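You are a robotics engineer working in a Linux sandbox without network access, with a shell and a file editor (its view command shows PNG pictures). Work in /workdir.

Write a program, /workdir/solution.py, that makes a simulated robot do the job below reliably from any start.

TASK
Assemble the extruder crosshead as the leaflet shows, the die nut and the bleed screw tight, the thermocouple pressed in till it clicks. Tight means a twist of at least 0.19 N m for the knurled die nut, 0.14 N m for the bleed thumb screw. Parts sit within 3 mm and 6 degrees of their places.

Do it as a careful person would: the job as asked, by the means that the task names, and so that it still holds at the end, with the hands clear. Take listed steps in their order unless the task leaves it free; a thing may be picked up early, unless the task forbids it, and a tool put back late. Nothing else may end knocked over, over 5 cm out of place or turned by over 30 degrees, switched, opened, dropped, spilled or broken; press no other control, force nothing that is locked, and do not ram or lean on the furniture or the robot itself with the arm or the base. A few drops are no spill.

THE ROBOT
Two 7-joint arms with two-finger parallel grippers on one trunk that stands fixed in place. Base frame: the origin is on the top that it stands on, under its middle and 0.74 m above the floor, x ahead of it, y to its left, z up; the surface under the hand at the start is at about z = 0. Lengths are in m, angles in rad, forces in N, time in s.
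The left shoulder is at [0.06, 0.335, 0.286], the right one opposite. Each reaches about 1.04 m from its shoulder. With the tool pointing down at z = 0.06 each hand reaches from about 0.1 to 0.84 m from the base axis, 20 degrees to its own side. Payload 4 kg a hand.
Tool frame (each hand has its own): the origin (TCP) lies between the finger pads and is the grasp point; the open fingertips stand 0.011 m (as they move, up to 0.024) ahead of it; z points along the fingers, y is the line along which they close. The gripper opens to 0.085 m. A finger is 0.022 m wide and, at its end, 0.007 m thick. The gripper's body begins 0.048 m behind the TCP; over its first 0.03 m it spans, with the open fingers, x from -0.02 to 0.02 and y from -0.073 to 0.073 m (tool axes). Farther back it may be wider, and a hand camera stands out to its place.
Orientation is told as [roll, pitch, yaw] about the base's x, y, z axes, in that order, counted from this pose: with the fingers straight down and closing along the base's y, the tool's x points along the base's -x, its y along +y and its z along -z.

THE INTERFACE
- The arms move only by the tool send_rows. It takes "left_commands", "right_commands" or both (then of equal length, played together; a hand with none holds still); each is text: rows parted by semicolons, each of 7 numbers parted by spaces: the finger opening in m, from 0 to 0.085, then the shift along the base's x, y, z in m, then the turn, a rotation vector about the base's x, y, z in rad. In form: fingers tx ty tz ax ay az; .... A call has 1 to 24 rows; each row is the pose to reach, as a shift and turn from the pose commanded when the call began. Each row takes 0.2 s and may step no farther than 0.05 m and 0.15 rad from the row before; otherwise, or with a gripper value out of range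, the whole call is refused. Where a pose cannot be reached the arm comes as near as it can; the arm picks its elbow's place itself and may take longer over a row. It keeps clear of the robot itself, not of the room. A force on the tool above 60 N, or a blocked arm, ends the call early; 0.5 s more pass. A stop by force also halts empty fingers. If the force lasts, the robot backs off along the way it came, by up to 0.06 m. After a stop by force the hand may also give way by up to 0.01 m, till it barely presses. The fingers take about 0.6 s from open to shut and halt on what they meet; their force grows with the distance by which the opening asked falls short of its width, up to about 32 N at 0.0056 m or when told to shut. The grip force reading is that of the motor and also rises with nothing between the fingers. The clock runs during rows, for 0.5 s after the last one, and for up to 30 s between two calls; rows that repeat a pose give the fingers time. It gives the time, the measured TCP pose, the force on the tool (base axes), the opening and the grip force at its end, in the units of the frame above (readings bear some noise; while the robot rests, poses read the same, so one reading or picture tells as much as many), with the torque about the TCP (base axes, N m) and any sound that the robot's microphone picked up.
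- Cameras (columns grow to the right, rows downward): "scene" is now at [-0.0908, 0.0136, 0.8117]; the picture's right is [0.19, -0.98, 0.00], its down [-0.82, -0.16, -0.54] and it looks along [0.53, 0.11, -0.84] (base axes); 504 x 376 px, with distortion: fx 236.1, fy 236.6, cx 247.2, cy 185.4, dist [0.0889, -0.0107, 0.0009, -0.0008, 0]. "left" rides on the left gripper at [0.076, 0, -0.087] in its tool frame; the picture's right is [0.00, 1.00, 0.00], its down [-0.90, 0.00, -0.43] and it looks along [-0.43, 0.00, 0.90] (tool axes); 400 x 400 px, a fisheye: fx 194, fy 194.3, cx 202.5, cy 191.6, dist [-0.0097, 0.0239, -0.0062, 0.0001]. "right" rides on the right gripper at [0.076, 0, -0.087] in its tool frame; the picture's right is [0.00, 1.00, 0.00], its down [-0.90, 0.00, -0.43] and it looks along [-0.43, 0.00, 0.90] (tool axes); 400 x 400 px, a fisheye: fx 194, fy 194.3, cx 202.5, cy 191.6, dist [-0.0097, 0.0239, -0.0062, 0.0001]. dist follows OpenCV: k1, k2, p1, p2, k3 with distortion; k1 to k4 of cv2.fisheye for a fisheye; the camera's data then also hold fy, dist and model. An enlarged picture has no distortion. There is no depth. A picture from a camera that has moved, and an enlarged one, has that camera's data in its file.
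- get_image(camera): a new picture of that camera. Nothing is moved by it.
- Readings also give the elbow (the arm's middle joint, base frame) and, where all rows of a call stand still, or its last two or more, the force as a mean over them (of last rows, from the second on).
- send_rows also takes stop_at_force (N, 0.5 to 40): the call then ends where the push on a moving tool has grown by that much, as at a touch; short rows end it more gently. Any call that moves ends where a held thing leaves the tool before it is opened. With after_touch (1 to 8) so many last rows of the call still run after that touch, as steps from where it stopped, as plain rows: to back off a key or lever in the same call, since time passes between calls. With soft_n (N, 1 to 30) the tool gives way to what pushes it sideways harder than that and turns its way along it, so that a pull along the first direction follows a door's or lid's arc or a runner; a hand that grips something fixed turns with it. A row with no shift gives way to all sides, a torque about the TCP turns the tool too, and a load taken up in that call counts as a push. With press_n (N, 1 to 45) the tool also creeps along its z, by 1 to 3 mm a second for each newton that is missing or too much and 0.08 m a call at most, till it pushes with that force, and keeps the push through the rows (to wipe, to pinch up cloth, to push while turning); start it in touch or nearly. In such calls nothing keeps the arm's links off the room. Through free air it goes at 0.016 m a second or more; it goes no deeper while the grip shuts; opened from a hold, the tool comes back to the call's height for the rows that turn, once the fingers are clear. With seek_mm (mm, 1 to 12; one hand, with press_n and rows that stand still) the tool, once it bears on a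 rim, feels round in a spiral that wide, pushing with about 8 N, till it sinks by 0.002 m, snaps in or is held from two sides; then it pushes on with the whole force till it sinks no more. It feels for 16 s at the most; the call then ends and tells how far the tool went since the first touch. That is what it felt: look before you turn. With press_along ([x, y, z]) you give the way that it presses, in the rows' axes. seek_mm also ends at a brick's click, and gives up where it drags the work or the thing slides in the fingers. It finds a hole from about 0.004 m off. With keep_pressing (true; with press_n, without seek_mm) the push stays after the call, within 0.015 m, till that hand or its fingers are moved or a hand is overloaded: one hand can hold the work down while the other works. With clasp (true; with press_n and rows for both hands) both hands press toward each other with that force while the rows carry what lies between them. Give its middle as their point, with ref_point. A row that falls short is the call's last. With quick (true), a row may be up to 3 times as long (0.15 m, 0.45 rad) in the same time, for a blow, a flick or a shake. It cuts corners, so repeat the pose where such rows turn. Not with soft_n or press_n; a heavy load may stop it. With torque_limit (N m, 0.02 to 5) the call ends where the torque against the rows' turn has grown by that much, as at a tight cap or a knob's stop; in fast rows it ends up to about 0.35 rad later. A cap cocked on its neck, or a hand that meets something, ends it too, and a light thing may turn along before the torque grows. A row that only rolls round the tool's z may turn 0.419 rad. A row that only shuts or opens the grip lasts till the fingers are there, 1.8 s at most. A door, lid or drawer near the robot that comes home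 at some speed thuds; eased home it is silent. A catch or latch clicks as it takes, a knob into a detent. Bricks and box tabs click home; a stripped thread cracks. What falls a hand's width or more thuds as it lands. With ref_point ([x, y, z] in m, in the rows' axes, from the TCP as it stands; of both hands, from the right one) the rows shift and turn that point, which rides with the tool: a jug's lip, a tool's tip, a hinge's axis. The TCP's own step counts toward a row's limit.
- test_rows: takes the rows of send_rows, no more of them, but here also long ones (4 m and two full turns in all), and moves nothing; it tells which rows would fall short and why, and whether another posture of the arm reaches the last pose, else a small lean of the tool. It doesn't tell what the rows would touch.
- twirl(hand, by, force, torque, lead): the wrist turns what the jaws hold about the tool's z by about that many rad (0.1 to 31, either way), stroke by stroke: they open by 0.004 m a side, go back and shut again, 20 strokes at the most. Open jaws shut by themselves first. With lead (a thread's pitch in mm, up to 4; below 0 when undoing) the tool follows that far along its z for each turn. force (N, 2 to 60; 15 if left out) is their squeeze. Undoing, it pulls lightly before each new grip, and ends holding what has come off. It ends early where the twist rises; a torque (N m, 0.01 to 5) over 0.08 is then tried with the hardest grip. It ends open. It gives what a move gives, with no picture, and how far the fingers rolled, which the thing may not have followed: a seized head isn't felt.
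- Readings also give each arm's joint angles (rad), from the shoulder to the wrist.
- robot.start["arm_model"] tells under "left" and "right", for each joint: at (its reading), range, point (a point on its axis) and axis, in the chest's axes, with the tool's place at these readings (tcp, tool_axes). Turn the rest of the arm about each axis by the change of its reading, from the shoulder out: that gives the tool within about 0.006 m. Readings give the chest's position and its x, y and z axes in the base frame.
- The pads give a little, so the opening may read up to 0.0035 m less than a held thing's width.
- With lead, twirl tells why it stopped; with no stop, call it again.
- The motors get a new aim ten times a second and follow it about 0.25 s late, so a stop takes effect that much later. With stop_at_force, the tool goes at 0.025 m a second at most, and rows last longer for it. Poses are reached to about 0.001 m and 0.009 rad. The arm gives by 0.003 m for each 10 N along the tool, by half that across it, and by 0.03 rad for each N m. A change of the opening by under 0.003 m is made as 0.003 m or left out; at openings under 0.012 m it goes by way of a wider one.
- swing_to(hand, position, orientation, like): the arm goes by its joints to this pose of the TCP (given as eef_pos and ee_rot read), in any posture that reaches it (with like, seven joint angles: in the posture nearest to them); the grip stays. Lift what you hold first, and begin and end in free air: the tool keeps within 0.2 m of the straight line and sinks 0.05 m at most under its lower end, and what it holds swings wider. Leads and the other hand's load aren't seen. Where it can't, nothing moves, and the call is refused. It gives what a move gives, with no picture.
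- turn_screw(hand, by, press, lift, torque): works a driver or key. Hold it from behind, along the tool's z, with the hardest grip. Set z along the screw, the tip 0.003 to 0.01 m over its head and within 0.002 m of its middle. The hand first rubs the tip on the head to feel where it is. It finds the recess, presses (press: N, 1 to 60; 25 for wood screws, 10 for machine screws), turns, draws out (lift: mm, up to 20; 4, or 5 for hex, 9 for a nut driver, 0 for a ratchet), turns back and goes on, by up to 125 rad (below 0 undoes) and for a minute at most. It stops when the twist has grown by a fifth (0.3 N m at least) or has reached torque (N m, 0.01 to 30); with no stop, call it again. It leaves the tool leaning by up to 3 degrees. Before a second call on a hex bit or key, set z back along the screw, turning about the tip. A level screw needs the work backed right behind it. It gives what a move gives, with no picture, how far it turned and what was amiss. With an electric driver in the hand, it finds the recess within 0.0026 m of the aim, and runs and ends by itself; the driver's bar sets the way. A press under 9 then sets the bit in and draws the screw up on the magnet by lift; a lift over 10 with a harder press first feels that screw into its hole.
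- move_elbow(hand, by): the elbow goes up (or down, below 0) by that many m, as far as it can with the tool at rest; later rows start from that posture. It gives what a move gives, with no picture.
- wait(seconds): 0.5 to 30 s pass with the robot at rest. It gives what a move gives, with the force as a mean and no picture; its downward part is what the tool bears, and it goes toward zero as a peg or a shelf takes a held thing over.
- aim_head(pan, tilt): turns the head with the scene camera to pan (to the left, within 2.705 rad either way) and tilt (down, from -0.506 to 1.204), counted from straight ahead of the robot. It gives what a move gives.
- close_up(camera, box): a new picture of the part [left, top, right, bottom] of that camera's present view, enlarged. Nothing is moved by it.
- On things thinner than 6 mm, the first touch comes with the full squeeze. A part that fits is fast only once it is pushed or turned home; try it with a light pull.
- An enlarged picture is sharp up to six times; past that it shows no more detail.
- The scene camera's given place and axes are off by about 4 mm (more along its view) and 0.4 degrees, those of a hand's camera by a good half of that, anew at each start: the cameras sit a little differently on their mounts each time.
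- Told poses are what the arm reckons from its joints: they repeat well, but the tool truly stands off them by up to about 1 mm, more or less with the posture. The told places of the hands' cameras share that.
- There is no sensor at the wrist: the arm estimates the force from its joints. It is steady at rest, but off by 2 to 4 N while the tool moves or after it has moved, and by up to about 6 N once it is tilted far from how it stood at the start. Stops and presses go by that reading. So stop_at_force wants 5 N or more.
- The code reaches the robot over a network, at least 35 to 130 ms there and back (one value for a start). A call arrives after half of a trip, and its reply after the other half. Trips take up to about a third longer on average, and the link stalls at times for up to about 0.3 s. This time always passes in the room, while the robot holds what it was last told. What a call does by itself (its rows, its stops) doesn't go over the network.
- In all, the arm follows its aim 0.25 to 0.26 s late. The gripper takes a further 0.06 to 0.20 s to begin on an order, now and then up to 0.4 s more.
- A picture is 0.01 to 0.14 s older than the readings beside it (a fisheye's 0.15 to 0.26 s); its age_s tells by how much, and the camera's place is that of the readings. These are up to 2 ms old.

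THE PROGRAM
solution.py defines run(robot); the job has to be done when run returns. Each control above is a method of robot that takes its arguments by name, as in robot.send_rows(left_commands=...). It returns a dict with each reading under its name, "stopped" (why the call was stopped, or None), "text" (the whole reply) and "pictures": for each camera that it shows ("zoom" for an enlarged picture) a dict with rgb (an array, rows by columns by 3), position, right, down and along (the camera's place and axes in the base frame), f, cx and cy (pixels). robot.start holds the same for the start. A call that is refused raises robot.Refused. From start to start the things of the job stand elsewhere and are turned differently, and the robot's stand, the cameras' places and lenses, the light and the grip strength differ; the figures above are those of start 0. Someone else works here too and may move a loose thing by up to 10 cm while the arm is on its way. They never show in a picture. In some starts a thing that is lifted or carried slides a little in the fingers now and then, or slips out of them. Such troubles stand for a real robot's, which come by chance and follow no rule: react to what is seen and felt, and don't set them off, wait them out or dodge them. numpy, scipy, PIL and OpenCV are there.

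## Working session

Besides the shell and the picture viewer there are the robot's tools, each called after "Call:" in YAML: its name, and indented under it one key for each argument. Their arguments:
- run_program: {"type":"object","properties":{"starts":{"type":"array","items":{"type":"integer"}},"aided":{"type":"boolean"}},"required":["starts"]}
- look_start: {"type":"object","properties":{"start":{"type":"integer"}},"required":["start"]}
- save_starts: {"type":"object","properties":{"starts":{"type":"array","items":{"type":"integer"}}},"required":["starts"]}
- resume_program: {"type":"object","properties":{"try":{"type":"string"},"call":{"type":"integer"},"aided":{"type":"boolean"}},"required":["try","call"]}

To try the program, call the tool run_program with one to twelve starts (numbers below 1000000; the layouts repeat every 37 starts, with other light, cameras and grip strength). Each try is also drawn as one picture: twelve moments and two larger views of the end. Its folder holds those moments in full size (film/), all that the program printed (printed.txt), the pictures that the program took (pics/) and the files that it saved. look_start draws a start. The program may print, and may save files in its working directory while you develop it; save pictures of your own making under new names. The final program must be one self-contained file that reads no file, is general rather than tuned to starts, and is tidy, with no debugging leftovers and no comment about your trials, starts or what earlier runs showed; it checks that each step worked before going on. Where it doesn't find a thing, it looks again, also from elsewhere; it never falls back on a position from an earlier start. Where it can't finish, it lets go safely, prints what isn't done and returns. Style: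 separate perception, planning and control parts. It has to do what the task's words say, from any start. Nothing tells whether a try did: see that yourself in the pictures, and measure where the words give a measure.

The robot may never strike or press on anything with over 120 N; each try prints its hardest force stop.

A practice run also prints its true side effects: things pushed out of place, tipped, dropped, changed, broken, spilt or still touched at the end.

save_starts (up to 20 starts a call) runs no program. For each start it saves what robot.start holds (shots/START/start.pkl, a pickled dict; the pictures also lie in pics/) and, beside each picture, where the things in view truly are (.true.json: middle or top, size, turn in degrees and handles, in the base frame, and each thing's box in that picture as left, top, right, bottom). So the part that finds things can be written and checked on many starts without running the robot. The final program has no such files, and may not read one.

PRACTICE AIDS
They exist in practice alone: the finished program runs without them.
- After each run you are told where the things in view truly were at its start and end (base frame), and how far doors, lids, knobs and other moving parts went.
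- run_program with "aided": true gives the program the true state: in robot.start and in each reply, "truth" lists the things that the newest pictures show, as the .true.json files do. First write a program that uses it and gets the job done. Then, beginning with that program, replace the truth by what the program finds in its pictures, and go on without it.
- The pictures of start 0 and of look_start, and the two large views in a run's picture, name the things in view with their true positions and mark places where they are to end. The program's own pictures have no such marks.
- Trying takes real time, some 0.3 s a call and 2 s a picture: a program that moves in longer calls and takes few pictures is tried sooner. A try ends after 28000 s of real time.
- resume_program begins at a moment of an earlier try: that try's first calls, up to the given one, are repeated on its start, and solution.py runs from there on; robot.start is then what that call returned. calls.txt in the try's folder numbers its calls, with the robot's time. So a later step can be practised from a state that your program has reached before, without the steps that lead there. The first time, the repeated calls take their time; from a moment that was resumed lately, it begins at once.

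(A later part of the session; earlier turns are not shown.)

```bash
cd /workdir; cat src/p0_base.py src/p1c_robot.py src/p4_scene.py
```

```text
"""Assemble the extruder crosshead as its leaflet shows.

The file has five parts: models (the shapes of the parts, the bench and the robot), perception
(finding and measuring those shapes in pictures), planning (grips, postures and clear paths),
control (guarded moves) and the job itself. Lengths are in m unless a name or note says mm.
"""
from collections import defaultdict
from contextlib import contextmanager, suppress
from dataclasses import dataclass, replace
from functools import cached_property, lru_cache
from itertools import chain, islice, product

import cv2
import numpy as np
from scipy.spatial.transform import Rotation

MM = 0.001
EX, EY, EZ = np.eye(3)
HANDS = ("left", "right")


def other(hand):
    return HANDS[hand == "left"]


class Trouble(Exception):
    """A step did not work; the message says what was seen or felt."""


class Refusal(Trouble):
    """The robot refused a call."""


class Lost(Trouble):
    """A part was sought all over the bench in vain."""


# ======================================================================================
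# Geometry
# ======================================================================================

def dot(a, b):
    return np.einsum("...i,...i", a, b)


def unit(v):
    v = np.asarray(v, float)
    return v / np.maximum(np.sqrt(dot(v, v)), 1e-12)[..., None]


def turn(axis, angle):
    """Rotation matrix about a unit axis, or a stack of them for an array of angles."""
    x, y, z = axis
    cross = np.array([[0, -z, y], [z, 0, -x], [-y, x, 0]])
    angle = np.asarray(angle, float)[..., None, None]
    return np.eye(3) + np.sin(angle) * cross + (1 - np.cos(angle)) * (cross @ cross)


def frame(origin=(0, 0, 0), axes=np.eye(3)):
    """A pose as a 4 by 4 matrix, or a stack of them."""
    pose = np.zeros((*np.broadcast_shapes(np.shape(origin)[:-1], np.shape(axes)[:-2]), 4, 4))
    pose[..., :3, :3], pose[..., :3, 3], pose[..., 3, 3] = axes, origin, 1
    return pose


def inverse(pose):
    return frame(-pose[:3, 3] @ pose[:3, :3], pose[:3, :3].T)


def placed(pose, points):
    """Points given in a frame, expressed in that frame's parent."""
    if pose.ndim > 2:
        return points @ pose[..., :3, :3].swapaxes(-1, -2) + pose[..., None, :3, 3]
    return np.asarray(points) @ pose[:3, :3].T + pose[:3, 3]


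def local(pose, points):
    """Points given in a frame's parent, expressed in that frame."""
    return (np.asarray(points) - pose[:3, 3]) @ pose[:3, :3]


def shifted(pose, shift):
    return frame(pose[..., :3, 3] + shift, pose[..., :3, :3])


def turned(pose, rotation, about):
    return frame(about + rotation @ (pose[:3, 3] - about), rotation @ pose[:3, :3])


def nudged(pose, twist):
    """The pose moved by a small shift and rotation vector, both in its own axes."""
    return pose @ frame(twist[:3], Rotation.from_rotvec(twist[3:]).as_matrix())


def axes_along(z):
    """Some right-handed axes with the given z."""
    z = unit(z)
    x = unit(np.cross(EY if abs(z[1]) < 0.9 else EX, z))
    return np.c_[x, np.cross(z, x), z]


def angle_between(a, b):
    return float(np.arccos(np.clip(unit(a) @ unit(b), -1, 1)))


def rotation_between(start, end):
    return Rotation.from_matrix(end[:3, :3] @ start[:3, :3].T).as_rotvec()


def alike(a, b, distance, angle):
    """Whether two poses lie within a distance and an angle of each other."""
    return np.linalg.norm(a[:3, 3] - b[:3, 3]) < distance and np.linalg.norm(rotation_between(a, b)) < angle


def level_distance(a, b):
    return float(np.hypot(a[0] - b[0], a[1] - b[1]))



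# ======================================================================================
# Models: the robot (sizes in mm)
# ======================================================================================

FINGERS_DOWN = np.diag([-1.0, 1.0, -1.0])
HAND_CAMERA = frame((0.076, 0, -0.087), np.c_[EY, (-0.902, 0, -0.432), (-0.432, 0, 0.902)])
PAD_LENGTH, PAD_WIDTH, WIDEST = 37.5 * MM, 22 * MM, 85 * MM

TRUNK = Body(Shape(
    rod(50, 0, 42),
    Block((-45, 40), (-34, 34), (42, 90)),
    Block((-79, 72), (-31, 31), (88, 104)),
    rod(33, 74, 106, at=(-79, 0, 0)),
    rod(21, 106, 122, at=(-79, 0, 0)),
    Block((-30, 16), (-22, 22), (0, 640), pose=frame((0, 0, 0.1), turn(EY, -0.19)))), np.eye(4))
HEAD = Body(Shape(rod(90, 700, 930, at=(-115, 0, 0))), np.eye(4))


def tip_reach(width):
    """How far the fingertips stand ahead of the TCP at an opening."""
    return np.sqrt((57 * MM) ** 2 - (width / 2 - 5.2 * MM) ** 2) - 32.7 * MM


@lru_cache(maxsize=None)
def hand_shape(opening_mm):
    """The gripper with its camera, in the tool frame."""
    half, tip = opening_mm / 2, tip_reach(opening_mm * MM) / MM
    link = np.array([0, 54 - half - 16, -80 - tip + 44])
    lean = frame(np.array([0, half + 16, tip - 44]) * MM, turn(EX, np.arctan2(-link[1], link[2])))
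    fingers = [solid for side in (frame(), frame(axes=turn(EZ, np.pi))) for solid in (
        Block((-11, 11), (half, half + 6.5), (tip - 37.5, tip), pose=side),
        Block((-11, 11), (half + 6.5, half + 14), (tip - 44, tip - 6), pose=side),
        Block((-18, 18), (-14, 14), (-2, np.linalg.norm(link) + 12), pose=side @ lean))]
    return Shape(*fingers, Block((-20, 20), (-42, 42), (-100, -48)), rod(38, -200, -100),
                 Block((-56, -30), (-17, 17), (-122, -84)), Block((36, 100), (-14, 14), (-120, -90)),
                 Block((0, 80), (-45, 45), (-175, -133)))


@lru_cache(maxsize=None)
def hand_points(opening_mm):
    """Points on the gripper's surface, closest together on the fingers."""
    return np.vstack([placed(solid.pose, solid.skin(8 * MM if k in (0, 1, 3, 4) else 19 * MM))
                      for k, solid in enumerate(hand_shape(opening_mm).solids)])


@lru_cache(maxsize=None)
def hand_corners(shut_mm, open_mm):
    """The foremost corners of the pads as they grip, and of the open gripper's pieces."""
    blocks = [*hand_shape(shut_mm).solids[0:4:3], *hand_shape(open_mm).solids]
    return np.vstack([placed(block.pose, block.half * np.array([(x, y, -1 if block.pose[2, 2] < 0 else 1)
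                                                                for x in (-1, 1) for y in (-1, 1)]))
                      for block in blocks if isinstance(block, Block)])


class Arm:
    """The kinematics of one arm, and its links as chains of balls."""
    # Each ball: the two points of the chain that it lies between, how far along, and its radius.
    BALLS = ([(1, 3, share, 0.058) for share in (0.15, 0.3, 0.45, 0.6, 0.75, 0.88)] + [(3, 5, 0, 0.072)]
             + [(3, 5, share, 0.05) for share in (0.2, 0.4, 0.6, 0.8)] + [(5, 7, 0, 0.06), (5, 7, 0.17, 0.05),
                                                                           (5, 7, 0.33, 0.042)])
    RADII = np.array([ball[3] for ball in BALLS])
    SWIVELS = np.radians([0, -20, 20, -40, 40, -60, 60, -80, 80])

    def __init__(self, model, chest):
        self.low, self.high = np.array(model["range"]).T
        points = np.array([*model["point"], model["tcp"]]) + chest
        axes, tool = np.array(model["axis"]), np.array(model["tool_axes"]).T
        for j in range(6, -1, -1):
            back = turn(unit(axes[j]), -model["at"][j])
            points[j + 1:] = points[j] + (points[j + 1:] - points[j]) @ back.T
            axes[j + 1:], tool = axes[j + 1:] @ back.T, back @ tool
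        self.points, self.axes, self.tool = points, np.round(axes), tool
        self.shoulder = np.array([*points[0, :2], points[1, 2]])
        self.upper, self.fore, self.hand = np.diff(points[[1, 3, 5, 7], 2])
        self.column = Body(Shape(rod(48, 0, 160), rod(64, 160, 345)), frame(self.shoulder * (1, 1, 0)))

    def forward(self, joints):
        """For each posture: the joints' places followed by the TCP's, the tool's axes, the joints' axes."""
        joints = np.atleast_2d(joints)
        rotation = np.tile(np.eye(3), (len(joints), 1, 1))
        places, axes = np.tile(self.points, (len(joints), 1, 1)), np.empty((len(joints), 7, 3))
        for j in range(7):
            axes[:, j] = rotation @ self.axes[j]
            rotation = rotation @ turn(self.axes[j], joints[:, j])
            places[:, j + 1] = places[:, j] + rotation @ (self.points[j + 1] - self.points[j])
        return places, rotation @ self.tool, axes

    def tool_pose(self, joints):
        places, rotation, _ = self.forward(joints)
        return frame(places[0, 7], rotation[0])

    def balls(self, places):
        return np.stack([places[:, a] + share * (places[:, b] - places[:, a]) for a, b, share, _ in self.BALLS], 1)

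    def bodies(self, joints, opening):
        """The whole arm as an obstacle: its column, which is broad along the shoulder's axis, its links, its hand."""
        places, rotation, axes = self.forward(joints)
        foot, across = self.shoulder * (1, 1, 0) / MM, axes[0, 1]
        column = [rod(48, 0, 160, at=foot), *(rod(48, 160, 335, at=foot + side * across) for side in (-17, 17))]
        ends = (self.shoulder, places[0, 3], places[0, 5], places[0, 5] + 0.12 * rotation[0, :, 2])
        links = [rod(radius, begin, np.linalg.norm(b - a) / MM + over, at=a / MM, axes=axes_along(b - a))
                 for a, b, radius, begin, over in zip(ends, ends[1:], (60, 56, 48), (45, -50, -50), (55, 45, 0))]
        return [Body(Shape(*column), np.eye(4)), Body(Shape(*links), np.eye(4)),
                Body(hand_shape(round(opening / MM)), frame(places[0, 7], rotation[0]))]

    def follow(self, joints, poses, steps=5):
        """The postures that the given ones slide into to reach the poses, and whether each got there."""
        joints = np.array(np.atleast_2d(joints), float)
        for _ in range(steps):
            places, rotation, axes = self.forward(joints)
            error = np.c_[poses[..., :3, 3] - places[:, 7],
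                          Rotation.from_matrix(poses[..., :3, :3] @ rotation.transpose(0, 2, 1)).as_rotvec()]
            slopes = np.concatenate([np.cross(axes, places[:, 7:] - places[:, :7]), axes], 2)
            damped = slopes.transpose(0, 2, 1) @ slopes + 1e-5 * np.eye(6)
            step = (slopes @ np.linalg.solve(damped, error[..., None]))[..., 0]
            joints += step / np.maximum(1, np.abs(step).max(1) / 0.4)[:, None]
        return joints, (np.linalg.norm(error, axis=1) < 0.002) & self.comfortable(joints)

    def strides(self, start, end):
        """A swing cut into pieces along each of which the tool keeps near the straight line."""
        path = self.forward(np.linspace(start, end, 9))[0][:, 7]
        astray = np.linalg.norm(path - np.linspace(path[0], path[-1], 9), axis=1).max()
        if astray < 0.15 and path[:, 2].min() > path[[0, -1], 2].min() - 0.03:
            return [end]
        return self.strides(start, (start + end) / 2) + self.strides((start + end) / 2, end)

    def comfortable(self, joints):
        """Whether each posture keeps off the joints' limits and off a straight elbow."""
        return ((joints > self.low + 0.09) & (joints < self.high - 0.09)).all(-1) & (joints[..., 3] > 0.3)

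    def postures(self, poses):
        """Postures that nearly reach a stack of poses, with the elbow swivelled out of its highest
        place by various angles. Returns each one's pose number, joints and swivel."""
        number, swivel = (grid.ravel() for grid in np.meshgrid(np.arange(len(poses)), self.SWIVELS))
        span = poses[number, :3, 3] - self.hand * poses[number, :3, 2] - self.shoulder
        cosine = ((span * span).sum(1) - self.upper ** 2 - self.fore ** 2) / (2 * self.upper * self.fore)
        bend, span = np.arccos(np.clip(cosine, -1, 1)), unit(span)
        up = unit(EZ - span * span[:, 2:])
        out = np.cos(swivel)[:, None] * up + np.sin(swivel)[:, None] * np.cross(span, up)
        lift = np.arctan2(self.fore * np.sin(bend), self.upper + self.fore * cosine)[:, None]
        z, y = np.cos(lift) * span + np.sin(lift) * out, np.cross(out, span)
        upper = np.stack([np.cross(y, z), y, z], 2)
        wrist = (upper @ turn(EY, bend)).transpose(0, 2, 1) @ poses[number, :3, :3] @ self.tool.T

        def euler(m, s):
            return np.c_[np.arctan2(s * m[:, 1, 2], s * m[:, 0, 2]), s * np.arccos(np.clip(m[:, 2, 2], -1, 1)),
                         np.arctan2(s * m[:, 2, 1], -s * m[:, 2, 0])]

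        joints = np.vstack([np.c_[euler(upper, s), bend, euler(wrist, t)]
                            for s in (1, -1) for t in (1, -1)]) * self.axes.sum(1)
        keep = self.comfortable(joints)
        return np.tile(number, 4)[keep], joints[keep], np.tile(swivel, 4)[keep]


# ======================================================================================
# Perception: the scene as it is known
# ======================================================================================

GRAZING = 0.42  # the sine of the flattest sight line along which parts are told apart


def calibrate(crosshead, views):
    """The crosshead's pose and the mounts of the hands' cameras, from lists of views of it by hand."""
    settled = [settle(view, crosshead, [], 4, 2.5 * MM, 0.03).body.pose for taken in views.values() for view in taken]
    pose = frame(np.median(settled, axis=0)[:3, 3], Rotation.from_matrix(np.array(settled)[:, :3, :3]).mean().as_matrix())

    def unpack(x):
        mounts = {hand: nudged(np.eye(4), twist) for hand, twist in zip(views, x[3:].reshape(-1, 6))}
        return crosshead.moved(nudged(pose, np.r_[x[:2], 0, 0, 0, x[2]])), mounts

    def arrange(x):
        body, mounts = unpack(x)
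        return [(view, view.told @ mounts[hand], body) for hand in views for view in views[hand]]

    spread = [5 * MM, 5 * MM, 0.03] + ([2 * MM] * 3 + [0.004] * 3) * len(views)
    x, support = fit_edges(arrange, spread, reaches=(5, 4, 3, 2, 1, 0.5))
    return (*unpack(x), support)


def head_mount(view, bodies):
    """The mount of the head's camera, from one view of the crosshead and the rack."""
    shift = settle(view, bodies[0], [], 0, 2 * MM, 0.03).body.middle - bodies[0].middle
    x, _ = fit_edges(lambda x: [(view, nudged(view.told, x), body) for body in bodies], [4 * MM] * 3 + [0.007] * 3,
                     reaches=(4, 3, 2, 1), start=np.r_[-shift @ view.told[:3, :3], 0, 0, 0])
    return nudged(np.eye(4), x)


class Scene:
    """The bench with all that has been found on it, and the cells of it that were seen."""

    def __init__(self, crosshead):
        self.crosshead, self.leaflet, self.loose, self.fitted = crosshead, None, [], {}
        self.cells = ground(np.arange(-0.61, 0.62, 0.02), np.arange(-0.32, 0.47, 0.02), 0).reshape(-1, 3)
        self.seen, self.levels = np.zeros(len(self.cells), bool), LOW_LEVELS

    @property
    def rack(self):
        return Body(RACK, self.crosshead.pose @ RACK_PLACE)

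    @property
    def wall(self):
        return Body(WALL, self.crosshead.pose)

    def fixed(self):
        return [self.crosshead, self.rack, *self.fitted.values()]

    def things(self, without=None):
        return [body for body in (*self.fixed(), *self.loose) if body is not without]

    def bulky(self):
        return [self.wall, self.leaflet or Body(LEAFLET_ZONE, self.crosshead.pose)]

    def screens(self, without=None):
        return [*self.things(without), *self.bulky()]

    def places(self):
        return placed(self.crosshead.pose, self.cells)

    def remoteness(self):
        """How far each cell is from the crosshead, counted in half widths of the bench's working area."""
        return np.hypot(self.cells[:, 0] / 0.5, self.cells[:, 1] / 0.28)

    def inset(self, points):
        """How far inside the bench's edge each point lies."""
        return (MAT.half - np.abs(local(self.crosshead.pose @ MAT.pose, points)))[..., :2].min(-1)

    def sunk(self, part, bodies=None):
        """How deep a part reaches into some bodies, by default the fixed ones."""
        return -Obstacles(bodies or self.fixed()).distance(part.skin(4 * MM), 0.01).min()

    def clashes(self, part):
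        """Whether a part takes up the place of a known one."""
        return any(np.linalg.norm(known.middle - part.middle) < 0.01 or self.sunk(part, [known]) > 3 * MM
                   for known in self.loose if level_distance(known.middle, part.middle) < 0.09)

    def supports(self, part, slack):
        """Whether there is something to bear a part, or a hole to stand in, within some distance."""
        if part.lowest < part.floor - MM:
            holes = placed(self.rack.pose, np.array(RACK_HOLES) * MM)
            return min(level_distance(hole, part.middle) for hole in holes) < slack + 6 * MM
        under = np.array([(*part.middle[:2], part.floor - MM)])
        return not part.floor or Obstacles([self.crosshead, self.rack]).distance(under, slack)[0] < slack

    def barred(self):
        """Bodies that fill the spaces where no loose part gets to."""
        return [self.wall, *([Body(BEHIND_LEAFLET, self.leaflet.pose)] if self.leaflet else [])]

    def plausible(self, part, robot):
        """Whether a part could rest where it is, given the robot's bodies."""
        solid = [] if part.lowest < part.floor - MM else self.fixed()
        return self.supports(part, 3 * MM) and self.sunk(part, [*solid, *robot, *self.barred()]) < 7 * MM

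    def found(self, kind):
        """The loose parts that are the likeliest to be of a kind."""
        parts = sorted((part for part in self.loose if part.kind is kind), key=lambda part: -part.quality)
        return parts[:kind.count - [seat.kind for seat in self.fitted].count(kind)]

    def surplus(self, kind):
        """How many more parts of a kind seem to be there than the job has."""
        return [thing.kind for thing in (*self.loose, *self.fitted)].count(kind) - kind.count

    def missing(self):
        return [kind for kind in KINDS if self.surplus(kind) < 0]

    def forget_doubtful(self):
        """Forgets the parts among which one must be mistaken."""
        self.loose = [part for part in self.loose if self.surplus(part.kind) <= 0]

    def exchange(self, old, new):
        self.loose = [new if part is old else part for part in self.loose]
        return new

    def update(self, view):
        """Checks the known parts against an enlarged picture, and adds those that it newly shows."""
        renamed = []
        for part in [part for part in self.loose if view.shows(view.project(part.middle))]:
            match = refined(view, part, self.screens(part), 0, 8 * MM)
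            if match.in_sight > 0.7 and match.quality < min(0.25, part.quality / 3):
                self.loose.remove(part)
            elif match.in_sight > 0.8 and view.pixel_size(part.middle) < 0.7 * part.grain:
                self.loose.remove(part)
                renamed.append(match.body)
        self.add_parts(view)
        self.loose += [part for part in renamed if not self.clashes(part)]
        self.seen |= self.clear_in(view)

    def add_parts(self, view):
        """Looks for a part in each blob that nothing known explains."""
        sight = view.pose[:3, 2]
        rays = view.rays(max(1.0, 1.5 * MM / view.pixel_size(view.eye - sight * view.eye[2] / min(sight[2], -0.3))))
        points = view.eye - rays * view.eye[2] / np.minimum(rays[..., 2:], -0.05)
        patch = Patch(view, view.eye + 0.02 * rays, self.screens())
        strange = (patch.plain < 2) & patch.open & (self.inset(points) > 0.02) & (rays[..., 2] < -GRAZING)
        for _ in range(30):
            depth = cv2.distanceTransform(np.pad(np.uint8(strange), 1), cv2.DIST_L2, 3)[1:-1, 1:-1]
            seed = np.unravel_index(depth.argmax(), depth.shape)
            if depth[seed] < 2.5:
                return
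            part = self.part_on(view, rays[seed])
            explained = part and widened(looks_of(part, view.eye, rays)[1] >= 0, 2)
            if part:
                self.loose.append(part)
            if not (part and (explained & strange).any()):
                blobs = cv2.connectedComponents(np.uint8(strange))[1]
                explained = (blobs == blobs[seed]) & (np.linalg.norm(points - points[seed], axis=2) < 0.05)
            strange &= ~explained

    def part_on(self, view, ray):
        """The part that lies on a sight line, if there is one; a kind that is missing is the likelier."""
        levels = [[part for part in hypotheses(view.eye, ray, *np.array(level) * MM) if self.supports(part, 0.02)]
                  for level in self.levels]
        matches = identify(view, levels, self.screens(), lambda part: self.plausible(part, view.robot))
        matches.sort(key=lambda match: -match.score * (1 if self.surplus(match.body.kind) < 0 else 0.75))
        for match in matches[:2]:
            if match.quality > 0.35 and match.score > 100 and match.in_sight > 0.6 and not self.clashes(match.body):
                return replace(match.body, grain=view.pixel_size(match.body.middle), quality=match.quality)
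        return None

    def clear_in(self, view):
        """For each cell, whether a part on it would stand clear in a view."""
        spots = self.places()[:, None] + np.array([0.002, 0.03, 0.065])[:, None] * EZ
        clear = view.shows(view.project(spots), 12).all(1) & (unit(spots[:, 0] - view.eye)[:, 2] < -GRAZING)
        for body, level in product((*view.robot, *self.bulky(), self.crosshead), range(3)):
            spot = spots[clear, level]
            clear[clear] = ~body.hides(view.eye + 1.15 * (spot - view.eye) if body.shape.printed else spot, view.eye)
        return clear

    def measure(self, view, part):
        """A loose part fitted to its edges in a close view, and the share of them that was found."""
        others, sway = self.things(part), 0.003 if abs(part.axis[2]) > 0.999 else 0.03
        fits = [fit_body(view, guess, others, (3 * MM, 3 * MM, 0.5 * MM, sway, sway, 0.1))
                for guess in (part, refined(view, part, others, 12, 8 * MM).body)]
        resting = max(fits, key=lambda fit: fit[1])
        if self.sunk(part, others) < -2 * MM:
            return resting
        leaning = fit_body(view, resting[0], others, (3 * MM,) * 3 + (0.25,) * 3, (3, 3, 2, 2, 1.5, 1, 1, 0.5, 0.3))
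        return leaning if leaning[1] > resting[1] + 0.12 else resting

    def sighted(self, view, part):
        """A loose part as it is found again, and measured, in a hand's view of its surroundings."""
        self.update(view)
        found = min((found for found in self.loose if found.kind is part.kind), default=None,
                    key=lambda found: level_distance(found.middle, part.middle))
        if not found or level_distance(found.middle, part.middle) > 0.04:
            raise Trouble(f"the {part.kind.name} is no longer where it was")
        measured, support = self.measure(view, found)
        return self.exchange(found, measured if support > 0.3 else found)

    def seated(self, view, seat, least=0.35):
        """The part at a seat and its height over home, if a close view shows at least this share of its edges."""
        others = [part for place, part in self.fitted.items() if place is not seat]
        crosshead = measure_crosshead(view, self.crosshead, [seat.part(self.crosshead), *others])
        home = seat.part(crosshead)
        part, support = measure_seated(view, home, [crosshead, *others], (seat.clear + 3) * MM)
        return (part, (part.pose - home.pose)[2, 3]) if support > least else (None, np.inf)


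def measure_held(view, part, tool, width, screens):
    """A held part fitted to its edges, and the share of them that was found. It counts as having slid
    between the pads only if that fits clearly better. Edges next to the pads are too dark to use."""
    screens = [*screens, Body(hand_shape(round(width / MM) - 4), tool)]
    slides = np.array(list(product(np.arange(-14, 14, 0.7) * MM, repeat=2))) @ tool[:3, [0, 2]].T
    agreement = Outline(view, part, screens, 0).agreement(shifted(part.pose, slides), 0.6 * MM)
    slide = slides[(agreement - 6 * agreement.max() * np.linalg.norm(slides, axis=1)).argmax()]
    kept, slid = (fit_body(view, guess, screens, (play, 0.7 * MM, play, 0.008, 0.004, 0.008),
                           about=frame(part.middle, tool[:3, :3]))
                  for guess, play in ((part, 0.5 * MM), (part.moved(shifted(part.pose, slide)), 3 * MM)))
    return slid if slid[1] > kept[1] + 0.1 else kept


def measure_crosshead(view, crosshead, screens):
    """The crosshead as it appears from one posture of the arm, whose readings are a little off."""
    return fit_body(view, crosshead, screens, (MM, MM, 0.7 * MM, 0.002, 0.002, 0.003), (2, 1, 0.5))[0]


def measure_seated(view, part, screens, highest):
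    """A part fitted to its edges anywhere between its seat and some height over it."""
    poses = shifted(part.pose, np.arange(0, highest, 0.7 * MM)[:, None] * EZ)
    risen = part.moved(poses[Outline(view, part, screens, 0).agreement(poses, 0.6 * MM).argmax()])
    spread = (0.4 * MM, 0.4 * MM, 2 * MM, 0.015, 0.015, 0.01)
    home, high = (fit_body(view, guess, screens, spread, (1.5, 1, 0.5, 0.3), guess.pose) for guess in (part, risen))
    return high if high[1] > home[1] + 0.05 else home
```

```bash
cd /workdir; cat src/p5_plan.py src/p6_planner.py
```

```text
# ======================================================================================
# Planning: free space and routes
# ======================================================================================

LOOKOUT = 25 * MM       # clearances are told apart up to this
TRAVEL_ROOM = 14 * MM   # wanted all along a swing
TALLEST = 70 * MM       # swings stay above any loose part, be it known or not
JOINT_LEVERS = np.array([0.7, 0.7, 0.6, 0.6, 0.35, 0.35, 0.12])


def effort(start, end):
    """The cost of moving between postures."""
    change = np.abs(end - start)
    return 0.25 * change.max(-1) + 0.1 * change.sum(-1)


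class Space:
    """Where one arm may go while the other stands still."""

    def __init__(self, arm, things, bulky, other_arm, shunned=(), dead_ends=(), berth=8 * MM):
        self.arm, self.shunned, self.dead_ends = arm, shunned, dead_ends
        bodies = [*things, *bulky, *other_arm, TRUNK, HEAD]
        margins = [0] * len(things) + [berth] * len(bulky) + [5 * MM, 15 * MM, 15 * MM][:len(other_arm)] + [4 * MM] * 2
        self.others = Obstacles(bodies, margins)
        self.with_column = Obstacles([*bodies, arm.column], margins + [8 * MM])

    def room(self, points, radii=0.0, own_column=True):
        """How far each point, or a ball round it, stays from everything."""
        gaps = (self.with_column if own_column else self.others).distance(points, LOOKOUT + np.max(radii))
        return np.minimum(np.minimum(gaps, points[..., 2]) - radii, LOOKOUT)

    def arm_room(self, joints):
        """How far the links stay from everything in each posture, the arm's own hand included."""
        places, rotation, _ = self.arm.forward(joints)
        balls, radii = self.arm.balls(places), self.arm.RADII
        hand = placed(frame(places[:, 7], rotation), np.array([(0, 0, -0.01), (0.04, 0, -0.1), (0.04, 0, -0.16)]))
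        to_itself = np.linalg.norm(hand[:, :, None] - balls[:, None, :6], axis=3).min((1, 2)) - 0.125
        return np.minimum.reduce([self.room(balls[:, :6], radii[:6], own_column=False).min(1),
                                  self.room(balls[:, 6:], radii[6:]).min(1), to_itself])

    def whole_room(self, joints, points):
        """The same with the hand and what it holds, given as points in the tool frame."""
        places, rotation, _ = self.arm.forward(joints)
        points = placed(frame(places[:, 7], rotation), points)
        return np.minimum(self.arm_room(joints), np.minimum(self.room(points), points[..., 2] - TALLEST).min(1))

    def passes(self, start, end, points):
        """Whether the straight way between two postures is clear; its ends may be in tighter places."""
        shares = np.linspace(0, 1, int(np.abs(end - start) @ JOINT_LEVERS / 0.03) + 3)
        rooms = self.whole_room(start + shares[:, None] * (end - start), points)
        travelled = shares * (np.abs(end - start) @ JOINT_LEVERS)
        eased = np.minimum(rooms[0] + 0.05 * travelled, rooms[-1] + 0.05 * travelled[::-1]) - 2 * MM
        return bool((rooms >= np.minimum(eased, TRAVEL_ROOM)).all())

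    def steps(self, joints, points, random):
        """Random postures near a given one, mostly higher, that have more room or room enough."""
        sizes = random.uniform(0.15, 1, (48, 1))
        raising = random.uniform(0, 1, (48, 1)) * (0, -joints[1], 0, 1 - joints[3], 0, 0, 0)
        stirs = sizes * (raising + random.normal(0, 0.3, (48, 7)))
        lifts = sizes[:20] * (0.22 * EZ + random.normal(0, 0.08, (20, 3)))
        lifted = self.arm.follow(joints + 0.5 * stirs[:20], shifted(self.arm.tool_pose(joints), lifts), 3)[0]
        found = np.vstack([joints, lifted, joints + stirs[20:]])
        rooms = self.whole_room(found, points)
        return found[self.arm.comfortable(found) & (rooms > min(rooms[0] + MM, TRAVEL_ROOM + 2 * MM))]

    def route(self, start, end, points):
        """Postures to swing through, one after the other, or None if no clear way is found.
        Clear ways branch out from both ends until two of them meet."""
        if self.passes(start, end, points):
            return [end]
        random, trees = np.random.default_rng(len(self.dead_ends)), ([[start]], [[end]])
        for side in (1, 0) * 120:
            growing, opposite = trees[side], trees[1 - side]
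            way, tips = growing[int(len(growing) * random.uniform() ** 0.5)], np.array([way[-1] for way in opposite])
            steps = self.steps(way[-1], points, random)
            heights = self.arm.forward(steps)[0][:, 7, 2]
            costs = effort(steps[:, None], tips).min(1) - heights.clip(0, 0.6) + random.uniform(0, 0.2, len(steps))
            for step in islice((step for step in steps[costs.argsort()[:4]] if self.passes(way[-1], step, points)), 1):
                growing.append([*way, step])
                for k in effort(step, tips).argsort()[:3]:
                    if self.passes(step, tips[k], points):
                        return self.shortened([*way, step, *opposite[k][::-1]][::1 - 2 * side], points)
        return None

    def shortened(self, way, points):
        """The postures of a way after its first, less those that it can do without."""
        if len(way) < 2:
            return []
        farthest = next((k for k in range(len(way) - 1, 1, -1) if self.passes(way[0], way[k], points)), 1)
        return [way[farthest], *self.shortened(way[farthest:], points)]

    def rolls(self, joints, tools, stroke, room):
        """Whether the arm stays clear as the tool rolls either way from each posture."""
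        ends = [self.arm.follow(joints, tools @ frame(axes=turn(EZ, angle)), 7) for angle in (-stroke, stroke)]
        return np.all([reached & (self.arm_room(rolled) > room) for rolled, reached in ends], axis=0)

    def mishaps(self, tools):
        """For each tool pose, how often something has gone wrong near it."""
        return sum((np.linalg.norm(tools[:, :3, 3] - pose[:3, 3], axis=1) < 0.03)
                   & (np.abs(tools[:, :3, :3] - pose[:3, :3]).max((1, 2)) < 0.35) for pose in self.shunned)

    def reaching(self, poses):
        """The postures that reach a stack of poses with the links clear: pose numbers, joints, costs."""
        numbers, joints, swivels = self.arm.postures(poses)
        if not len(numbers):
            return numbers, joints, swivels
        rooms = self.arm_room(joints)
        slack = np.minimum(joints - self.arm.low, self.arm.high - joints).min(1)
        costs = (0.5 * swivels ** 2 + 30 * (LOOKOUT - rooms).clip(0) + 2 * (0.4 - slack).clip(0)
                 + 2 * (0.5 - np.abs(joints[:, 5])).clip(0) + (0.8 - joints[:, 3]).clip(0) + (np.abs(joints[:, 2]) > 2))
        keep = rooms > 6 * MM
        return numbers[keep], joints[keep], costs[keep]


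# ======================================================================================
# Planning: grips, and the legs by which a part gets to its seat
# ======================================================================================

STEEPEST = np.radians(68)   # the most that the tool leans from the upright near the bench
STROKES = np.radians((90, 60, 35))  # how far the wrist rolls either way to screw a part in, as room allows
TAKING_GAP, LEAVING_GAP = 6 * MM, 4 * MM    # between each open pad and the part


@dataclass(eq=False)
class Grip:
    pose: np.ndarray    # of the tool, in the part's frame
    width: float
    cost: float = 0.0
    rough: bool = False     # the part may turn as the pads shut

    def tool_at(self, part, near):
        """The tool's pose with this grip on a part, spun about the part's axis to be near another pose."""
        spin = part.pose[:3, :3].T @ near[:3, :3] @ self.pose[:3, :3].T
        angle = np.arctan2(spin[1, 0] - spin[0, 1], spin[0, 0] + spin[1, 1])
        angle = angle if part.kind.round else np.pi * np.round(angle / np.pi)
        return part.pose @ frame(axes=turn(EZ, angle)) @ self.pose

    def opening(self, gap):
        return min(round((self.width + 2 * gap) / MM), round(WIDEST / MM))

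    def corners(self, gap):
        """The corners of the shut fingertips and of the open hand, in the part's frame."""
        return placed(self.pose, hand_corners(self.opening(0), self.opening(gap)))


@lru_cache(maxsize=None)
def grips(kind):
    """The ways in which the pads can hold a part across its axis, grouped by the fingers' pitch.
    At some pitches the hand's camera sees the part only end on, which counts against them."""
    found = defaultdict(list)
    heights, skin = np.arange(0, kind.height, 0.5 * MM) + 0.25 * MM, kind.shape.skin(4 * MM)
    for spin, stretches in ((0, kind.widths), (np.pi / 2, kind.depths))[:2 - kind.round]:
        widths = sum(width * MM * ((heights > low * MM) & (heights < high * MM)) for width, low, high in stretches)
        for pitch in range(-165, 181, 15):
            axes = turn(EZ, spin) @ turn(EY, np.radians(pitch)) @ FINGERS_DOWN
            _, across, along = (skin @ axes).T
            depths, step = ((8,), MM) if pitch % 180 == 0 else ((-6, -4, -2, 1, 4, 8), 3 * MM)
            # The fingertips reach `depth` mm past the point of the part's axis at `level`.
            for depth, level in product(depths, np.arange(-6 * MM, kind.height + 8 * MM, step)):
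                ahead, aside = (heights - level) * axes[2, 2] - depth * MM, np.abs((heights - level) * axes[2, 0])
                inset = np.minimum.reduce([-ahead, ahead + PAD_LENGTH, PAD_WIDTH / 2 - aside])
                width = widths[inset > -1.5 * MM].max(initial=0)
                contact = 0.5 * MM * np.sum((inset > 0) & (widths == width))
                inside = level * axes[2, 2] + depth * MM - along
                among_links = (inside > PAD_LENGTH) & (np.abs(across) > min(width / 2 + MM, 10 * MM))
                if width and contact >= 5 * MM and not among_links.any() and inside.max() < 55 * MM:
                    cost = (100 * max(0, 16 * MM - contact) + 0.5 * (width < widths.max() - 3 * MM)
                            + 0.02 * (8 - depth) + 8 * max(0, inside.max() - 22 * MM) + 0.6 * (pitch in (30, 45)))
                    pose = frame(level * EZ + (depth * MM - tip_reach(width)) * axes[:, 2], axes)
                    found[pitch, spin].append(Grip(pose, width, cost))
    return tuple(map(tuple, found.values()))


def pinches(part):
    """Rough grips for moving a part as it lies: the pads shut level, end to end or askew."""
    groups, skin = [], part.skin(3 * MM)
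    heading, top = np.arctan2(part.axis[1], part.axis[0]), skin[:, 2].max()
    for skew, side, lean in product((90, 0, 25, -25, 45, -45), (0, 180), np.radians((0, 20, -20, 35, -35, 50, -50))):
        level = turn(EZ, heading + np.radians(skew + side))
        axes, group = level @ turn(EY, lean) @ FINGERS_DOWN, []
        height = max(part.lowest + 2.5 * MM, top - 25 * MM) + PAD_WIDTH / 2 * abs(np.sin(lean))
        for aside in np.array([0, 4, -4, 8, -8, 14, -14]) * MM:
            tips = np.r_[part.middle[:2], height] + aside * level[:, 0]
            x, y, z = ((skin - tips) @ axes).T
            touched, swept = ((np.abs(x) < PAD_WIDTH / 2 + margin) & (z < margin) for margin in (-2 * MM, 3 * MM))
            width = np.ptp(y[swept]) if touched.any() else np.inf
            if width < WIDEST - 8 * MM and np.ptp(y[touched]) > (width - 2 * MM if skew == 90 else width / 2):
                reach = tip_reach(width if skew == 90 else 0)
                tool = frame(tips + axes @ (0, y[swept].max() - width / 2, -reach), axes)
                group.append(Grip(inverse(part.pose) @ tool, width, 1 + 0.01 * (abs(skew) % 90) + 40 * abs(aside), True))
        groups += [tuple(group)] * bool(group)
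    return tuple(groups)


def upright(part):
    """A round part stood straight on the middle of its underside."""
    return part.moved(frame(part.pose[:3, 3]))


def turning_grip(kind):
    """The grip from above on a part's head."""
    width, low, _ = np.array(kind.widths[-1]) * MM
    return Grip(frame((max(low + MM, kind.height - 18 * MM) + tip_reach(width)) * EZ, FINGERS_DOWN), width)


def pushing_grip(kind):
    """Shut fingers, just over a part's top."""
    return Grip(frame((kind.height + 4 * MM + tip_reach(0)) * EZ, FINGERS_DOWN), 0)


@dataclass(eq=False)
class Stop:
    """How one hand gets at a part: down from a hover to the tool's pose, and back the same way."""
    tool: np.ndarray
    hover: np.ndarray
    joints: np.ndarray  # at the hover
    cost: float

    @property
    def way(self):
        return unit((self.hover - self.tool)[:3, 3])


@dataclass(eq=False)
class Station:
    """A pose of a part at which a hand may take or leave it; a round part may be spun about its axis."""
    part: Part
    spaces: dict
    gap: float              # between each open pad and the part
    rise: float = 0.1       # from the part's pose to the hover
    enclosed: bool = False  # the part can only come and go along its axis
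    stroke: float = 0.0     # how far the tool has to be free to roll either way
    leeway: float = 0.0     # given up of the clearance that the fingers should have

    def __post_init__(self):
        spins = np.radians(range(0, 360, 15 if self.part.kind.round else 180))
        self.frames, self.itself, self.known = self.part.pose @ frame(axes=turn(EZ, spins)), Obstacles([self.part]), {}

    def leaning(self, grip):
        """For each spin, the cost of how the tool would lean with this grip."""
        roll, down = grip.pose[:3, 1:3].T @ self.frames[:, 2, :3].T
        lean = np.arccos(np.clip(-down, -1, 1))
        return np.where((lean < STEEPEST) & (np.abs(roll) < 0.55), 0.9 * lean ** 1.5 + 2 * np.abs(roll), np.inf)

    def costs(self, group):
        """For each of some like grips and each spin, the cost of leaning and of tight corners."""
        if group not in self.known:
            costs = np.tile(self.leaning(group[0]), (len(group), 1))
            usable = np.isfinite(costs[0])
            corners = placed(self.frames[usable], np.array([grip.corners(self.gap) for grip in group])[:, None])
            rooms = np.minimum(self.spaces["left"].others.distance(corners, 4 * MM), corners[..., 2]).min(2)
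            costs[:, usable] += np.where(rooms + self.leeway > 1.4 * MM, 150 * (4 * MM - rooms), np.inf)
            self.known[group] = costs
        return self.known[group]

    def stops(self, hand, grip):
        """The ways in which a hand can use a grip here."""
        if (hand, grip) not in self.known:
            tools = self.frames @ grip.pose
            ways = [np.tile(self.part.axis if self.enclosed else EZ, (len(tools), 1))]
            if not self.enclosed and (tools[:, 2, 2] > -0.99).any():
                ways.append(unit(0.15 * EZ - tools[:, :3, 2]))
            found = (self.stops_along(self.spaces[hand], grip, tools, way) for way in ways)
            self.known[hand, grip] = next((stops for stops in found if stops), [])
        return self.known[hand, grip]

    def handiest(self, hand, grip, joints, weight=1.0):
        """The stops, first those that are cheap and near a posture."""
        return sorted(self.stops(hand, grip), key=lambda stop: stop.cost + weight * effort(joints, stop.joints))

    def usable(self, joints, more_grips=()):
        """Whether some hand can get at the part here."""
        return bool(best_leg(self, self, joints, more_grips=more_grips))

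    def crowding(self, space, grip, tool, way):
        """The cost of how near the hand and its load come to things between a tool pose and its hover."""
        points, load = hand_points(grip.opening(self.gap)), local(grip.pose, self.part.shape.skin(6 * MM))
        path = shifted(tool, np.array([0, 0.12, 0.3, 0.5, 0.75, 1])[:, None] * self.rise * way)
        swept = placed(path[:2], points)
        if min(space.room(swept).min(), self.itself.distance(swept, 2 * MM).min()) + self.leeway < MM:
            return np.inf
        rolled = tool @ frame(axes=turn(EZ, self.stroke * np.array([-1, -0.5, 0.5, 1])))
        hand_rooms = space.room(placed(np.vstack([rolled, path[2:]]) if self.stroke else path[2:], points)).min(1)
        load_rooms = space.room(placed(path[-1 if self.enclosed else 1:], load)).min(1)
        if hand_rooms.min() + self.leeway < 2 * MM or min(hand_rooms[-1], load_rooms[-1]) + self.leeway < 8 * MM:
            return np.inf
        resting = placed(tool, load)
        if load_rooms.min() < min(space.room(resting[resting[:, 2] > 4 * MM]).min(), 2 * MM) - MM:
            return np.inf
        return 80 * max(0, 10 * MM - min(space.room(swept[0, swept[0, :, 2] > 12 * MM]).min(), hand_rooms.min()))

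    def stops_along(self, space, grip, tools, ways):
        costs = self.costs((grip,))[0] + 2.5 * space.mishaps(tools)
        tools, ways, costs = (values[np.isfinite(costs)] for values in (tools, ways, costs))
        spins, joints, strains = space.reaching(tools)
        for spin in np.unique(spins):
            costs[spin] += self.crowding(space, grip, tools[spin], ways[spin])
        costs = costs[spins] + strains + self.stroke * (np.abs(joints[:, 6]) - 0.6).clip(0)
        order = np.argsort(costs)[:min(80, np.isfinite(costs).sum())]
        if not len(order):
            return []
        spins, joints, costs, hovers = spins[order], joints[order], costs[order], shifted(tools, self.rise * ways)
        above, reached = space.arm.follow(joints, hovers[spins], 4)
        reached &= (space.arm_room(above) > 10 * MM) & (np.abs(above - joints).max(1) < 0.9)
        costs += 3 * sum(np.abs(above - posture)[:, :4].max(1) < 0.5 for posture in space.dead_ends)
        if self.stroke:
            reached &= space.rolls(joints, tools[spins], self.stroke, 20 * MM)
        return [Stop(tools[spin], hovers[spin], posture, cost)
                for spin, posture, cost in zip(spins[reached], above[reached], costs[reached])]


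@dataclass(eq=False)
class Leg:
    """One hand takes a part at one station and leaves it at the next."""
    hand: str
    grip: Grip
    pick: Stop
    target: Station
    cost: float


def best_leg(source, target, joints, patience=6, more_grips=()):
    """The cheapest leg between two stations for arms that stand in the given postures, or None."""
    def bound(group):
        return source.leaning(group[0]).min() + target.leaning(group[0]).min() + min(grip.cost for grip in group)

    best = None
    for group in sorted(grips(source.part.kind) + more_grips, key=bound):
        if bound(group) + 1.2 >= (best.cost if best else np.inf):
            break
        bounds = source.costs(group).min(1) + target.costs(group).min(1) + [grip.cost for grip in group]
        for number, hand in product(np.argsort(bounds)[:min(patience, np.isfinite(bounds).sum())], joints):
            grip = group[number]
            picks = not (best and best.grip in group and best.grip is not grip) and source.stops(hand, grip)
            places = picks and target.stops(hand, grip)
            if places:
                here, there = (np.array([stop.joints for stop in stops]) for stops in (picks, places))
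                onward = (effort(here[:, None], there) + [stop.cost for stop in places]).min(1)
                costs = grip.cost + effort(joints[hand], here) + [stop.cost for stop in picks] + onward
                if not best or costs.min() < best.cost:
                    best = Leg(hand, grip, picks[costs.argmin()], target, costs.min())
    return best


def first_leg(source, seat, rests, joints):
    """The first leg from a part's place to its seat; by way of rests on the bench if one leg is too awkward."""
    @lru_cache(maxsize=None)
    def plan(start, legs):
        if legs == 1:
            leg = best_leg(start, seat, joints)
            return leg and (leg.cost, leg)
        plans = []
        for rest in rests():
            onward = rest is not start and plan(rest, legs - 1)
            leg = onward and best_leg(start, rest, joints, patience=2)
            if leg:
                plans.append((leg.cost + onward[0], leg))
            if len(plans) == 3:
                break
        return min(plans, key=lambda found: found[0], default=None)

    best = plan(source, 1)
    if best or (source.usable(joints) and seat.usable(joints)):
        for legs in (2, 3):
            if not best or best[0] > 7 * (legs - 1):
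                best = min(filter(None, (best, plan(source, legs))), key=lambda found: found[0], default=None)


@dataclass(eq=False)
class Outlook:
    """A place for a hand's camera."""
    camera: np.ndarray
    joints: np.ndarray
    cost: float


class Planner:
    """Plans for either hand in the scene as it is known, with the other hand parked."""

    def __init__(self, arms, scene):
        self.arms, self.scene = arms, scene
        self.shunned = []                   # the tool poses at which something went wrong
        self.dead_ends = defaultdict(list)  # for each hand, the postures to which no way was found
        self.stands = [TRUNK, *(arm.column for arm in arms.values())]

    def space(self, hand, other_joints, without=None):
        other_arm = self.arms[other(hand)].bodies(other_joints, WIDEST)
        return Space(self.arms[hand], self.scene.things(without), self.scene.bulky(), other_arm,
                     self.shunned, self.dead_ends[hand])

    def parked(self, hand, joints):
        """A high posture out of the head's view. It leans away from a seat that is close by, or else
        outward once the other arm has been short of room."""
        arm = self.arms[hand]
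        side, roll = np.sign(arm.shoulder[1]), np.clip(joints[hand][6], -2.8, 2.8)
        x, y = min(((seat.part(self.scene.crosshead).middle - arm.shoulder)[:2] for seat in SEATS), key=np.linalg.norm)
        away = [(np.arctan2(y, x), -0.45, side * 1.5)] if np.hypot(x, y) < 0.17 else []
        leans = (0.4, 0.1, -0.3) if self.dead_ends[other(hand)] else (-0.3, 0.1)
        shoulders = away + [(side * bearing, lean, 0) for bearing in (0.7, 0.35, 0, -0.3) for lean in leans]
        choice = np.array([(bearing * arm.axes[0, 2], lean, twist * arm.axes[2, 2], 1 - lean * (not twist), 0, 1.5, roll)
                           for bearing, lean, twist in shoulders])
        rooms = Space(arm, [], self.scene.bulky(), [], berth=0.04).whole_room(choice, hand_points(85))
        return choice[rooms.round(3).argmax()]

    def spaces(self, joints, without=None):
        return {hand: self.space(hand, self.parked(other(hand), joints), without) for hand in HANDS}

    def at_part(self, part, joints):
        """The station at which a loose part is taken."""
        in_hole = part.axis[2] > 0.9 and self.scene.sunk(part) > 2 * MM
        return Station(part, self.spaces(joints, part), TAKING_GAP, enclosed=in_hole)

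    def at_seat(self, seat, spaces):
        part = seat.part(self.scene.crosshead)
        return Station(part, spaces, LEAVING_GAP, max(seat.clear * MM + 0.03, 0.1 - part.pose[2, 3]), enclosed=True)

    def at_rests(self, kind, spaces, without=None):
        """Stations at which a part may be set down on the bench."""
        poses = [frame(spot, turn(EZ, yaw)) @ rest for spot in self.free_spots(without) for rest in kind.steady_rests()
                 for yaw in np.radians(range(0, 360, 360 if kind.round and abs(rest[2, 2]) > 0.99 else 45))]
        return [Station(Part(kind.shape, pose, kind), spaces, TAKING_GAP) for pose in poses]

    def free_spots(self, without):
        """A few places on the bench, seen to be empty, that suit both hands."""
        spots = self.scene.places()[self.scene.seen]
        room = Obstacles([*self.scene.screens(without), *self.stands]).distance(spots + 0.02 * EZ, 0.12)
        stretch = np.array([np.linalg.norm((spots - arm.shoulder)[:, :2], axis=1) for arm in self.arms.values()])
        merit = 2 * room - (np.abs(stretch - 0.47) - 0.08).clip(0).sum(0) - 0.5 * (spots[:, 0] < 0.1)
        merit[(room < 0.05) | (self.scene.inset(spots) < 0.08)] = -np.inf
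        chosen = []
        while len(chosen) < 3 and np.isfinite(merit.max()):
            chosen.append(spots[merit.argmax()])
            merit[np.linalg.norm(spots - chosen[-1], axis=1) < 0.12] = -np.inf
        return chosen

    def leg(self, part, seat, joints):
        """The next leg that brings a part toward its seat, or None."""
        source = self.at_part(part, joints)
        rests = lru_cache(lambda: self.at_rests(part.kind, source.spaces, part))
        return first_leg(source, self.at_seat(seat, source.spaces), rests, joints)

    def shifting(self, part, joints):
        """A leg that takes a part to a free place as it lies, if need be with a rough grip; or None."""
        source, rough = self.at_part(part, joints), pinches(part)
        if not source.usable(joints, rough):
            return None
        rest = shifted(part.pose, -np.r_[part.middle[:2], part.lowest])
        places = (replace(part, pose=frame(spot, turn(EZ, yaw)) @ rest, floor=0.0)
                  for spot in self.free_spots(None) for yaw in np.radians(range(0, 360, 45)))
        legs = (best_leg(source, Station(place, source.spaces, TAKING_GAP), joints, 3, rough) for place in places)
        return min(islice(filter(None, legs), 6), key=lambda leg: leg.cost, default=None)

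    def clearing(self, part, seat, joints):
        """For a part that has no way to its seat: it or a part in its way, and a leg to a free place; or None."""
        station = self.at_seat(seat, self.spaces(joints, part))
        crowded = (part if station.usable(joints) else station.part).middle
        for near in sorted(self.scene.loose, key=lambda near: level_distance(near.middle, crowded)):
            if level_distance(near.middle, crowded) < 0.13 and (leg := self.shifting(near, joints)):
                return near, leg
        return None

    def from_above(self, part, grip, joints, strokes=(0.0,)):
        """The best hand and stop for a grip on a part at its seat, and the first of some strokes by
        which there is room to roll the tool."""
        for stroke in strokes:
            station = Station(part, self.spaces(joints, part), TAKING_GAP, 0.09, True, stroke)
            ways = [(hand, stop, stroke) for hand in HANDS for stop in station.stops(hand, grip)]
            if ways:
                return min(ways, key=lambda way: way[1].cost + effort(joints[way[0]], way[1].joints))
        raise Trouble(f"neither hand can get over the {part.kind.name}")

    def outlooks(self, hand, target, distance, joints):
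        """Places from which a hand's camera has a clear sight of a point, the handiest first."""
        arm, space = self.arms[hand], self.spaces(joints)[hand]
        cameras = []
        for bearing, dip in product(np.radians(range(0, 360, 20)), np.radians((85, 65, 50, 35))):
            along = np.array([np.cos(dip) * np.cos(bearing), np.cos(dip) * np.sin(bearing), -np.sin(dip)])
            right = np.array([-np.sin(bearing), np.cos(bearing), 0])
            cameras.append(frame(target - distance * along, np.c_[right, np.cross(along, right), along]))
        tools = np.array(cameras) @ inverse(HAND_CAMERA)
        numbers, postures, costs = space.reaching(tools)
        costs = costs + effort(joints[hand], postures) + 2 * (0.9 + np.array(cameras)[numbers, 2, 2]).clip(0)
        points = placed(tools, hand_points(85))
        free = (space.room(points).min(1) > 20 * MM) & (points[..., 2].min(1) > 0.11)
        screens = [*self.scene.bulky(), *self.stands]
        around = target + 0.025 * np.array([EX, -EX, EY, -EY, EZ])
        for k in np.argsort(costs):
            if free[numbers[k]]:
                free[numbers[k]], camera = False, cameras[numbers[k]]
                if not any(body.hides(around, camera[:3, 3]).any() for body in screens):
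                    yield Outlook(camera, arm.follow(postures[k], tools[numbers[k]])[0][0], costs[k])
```

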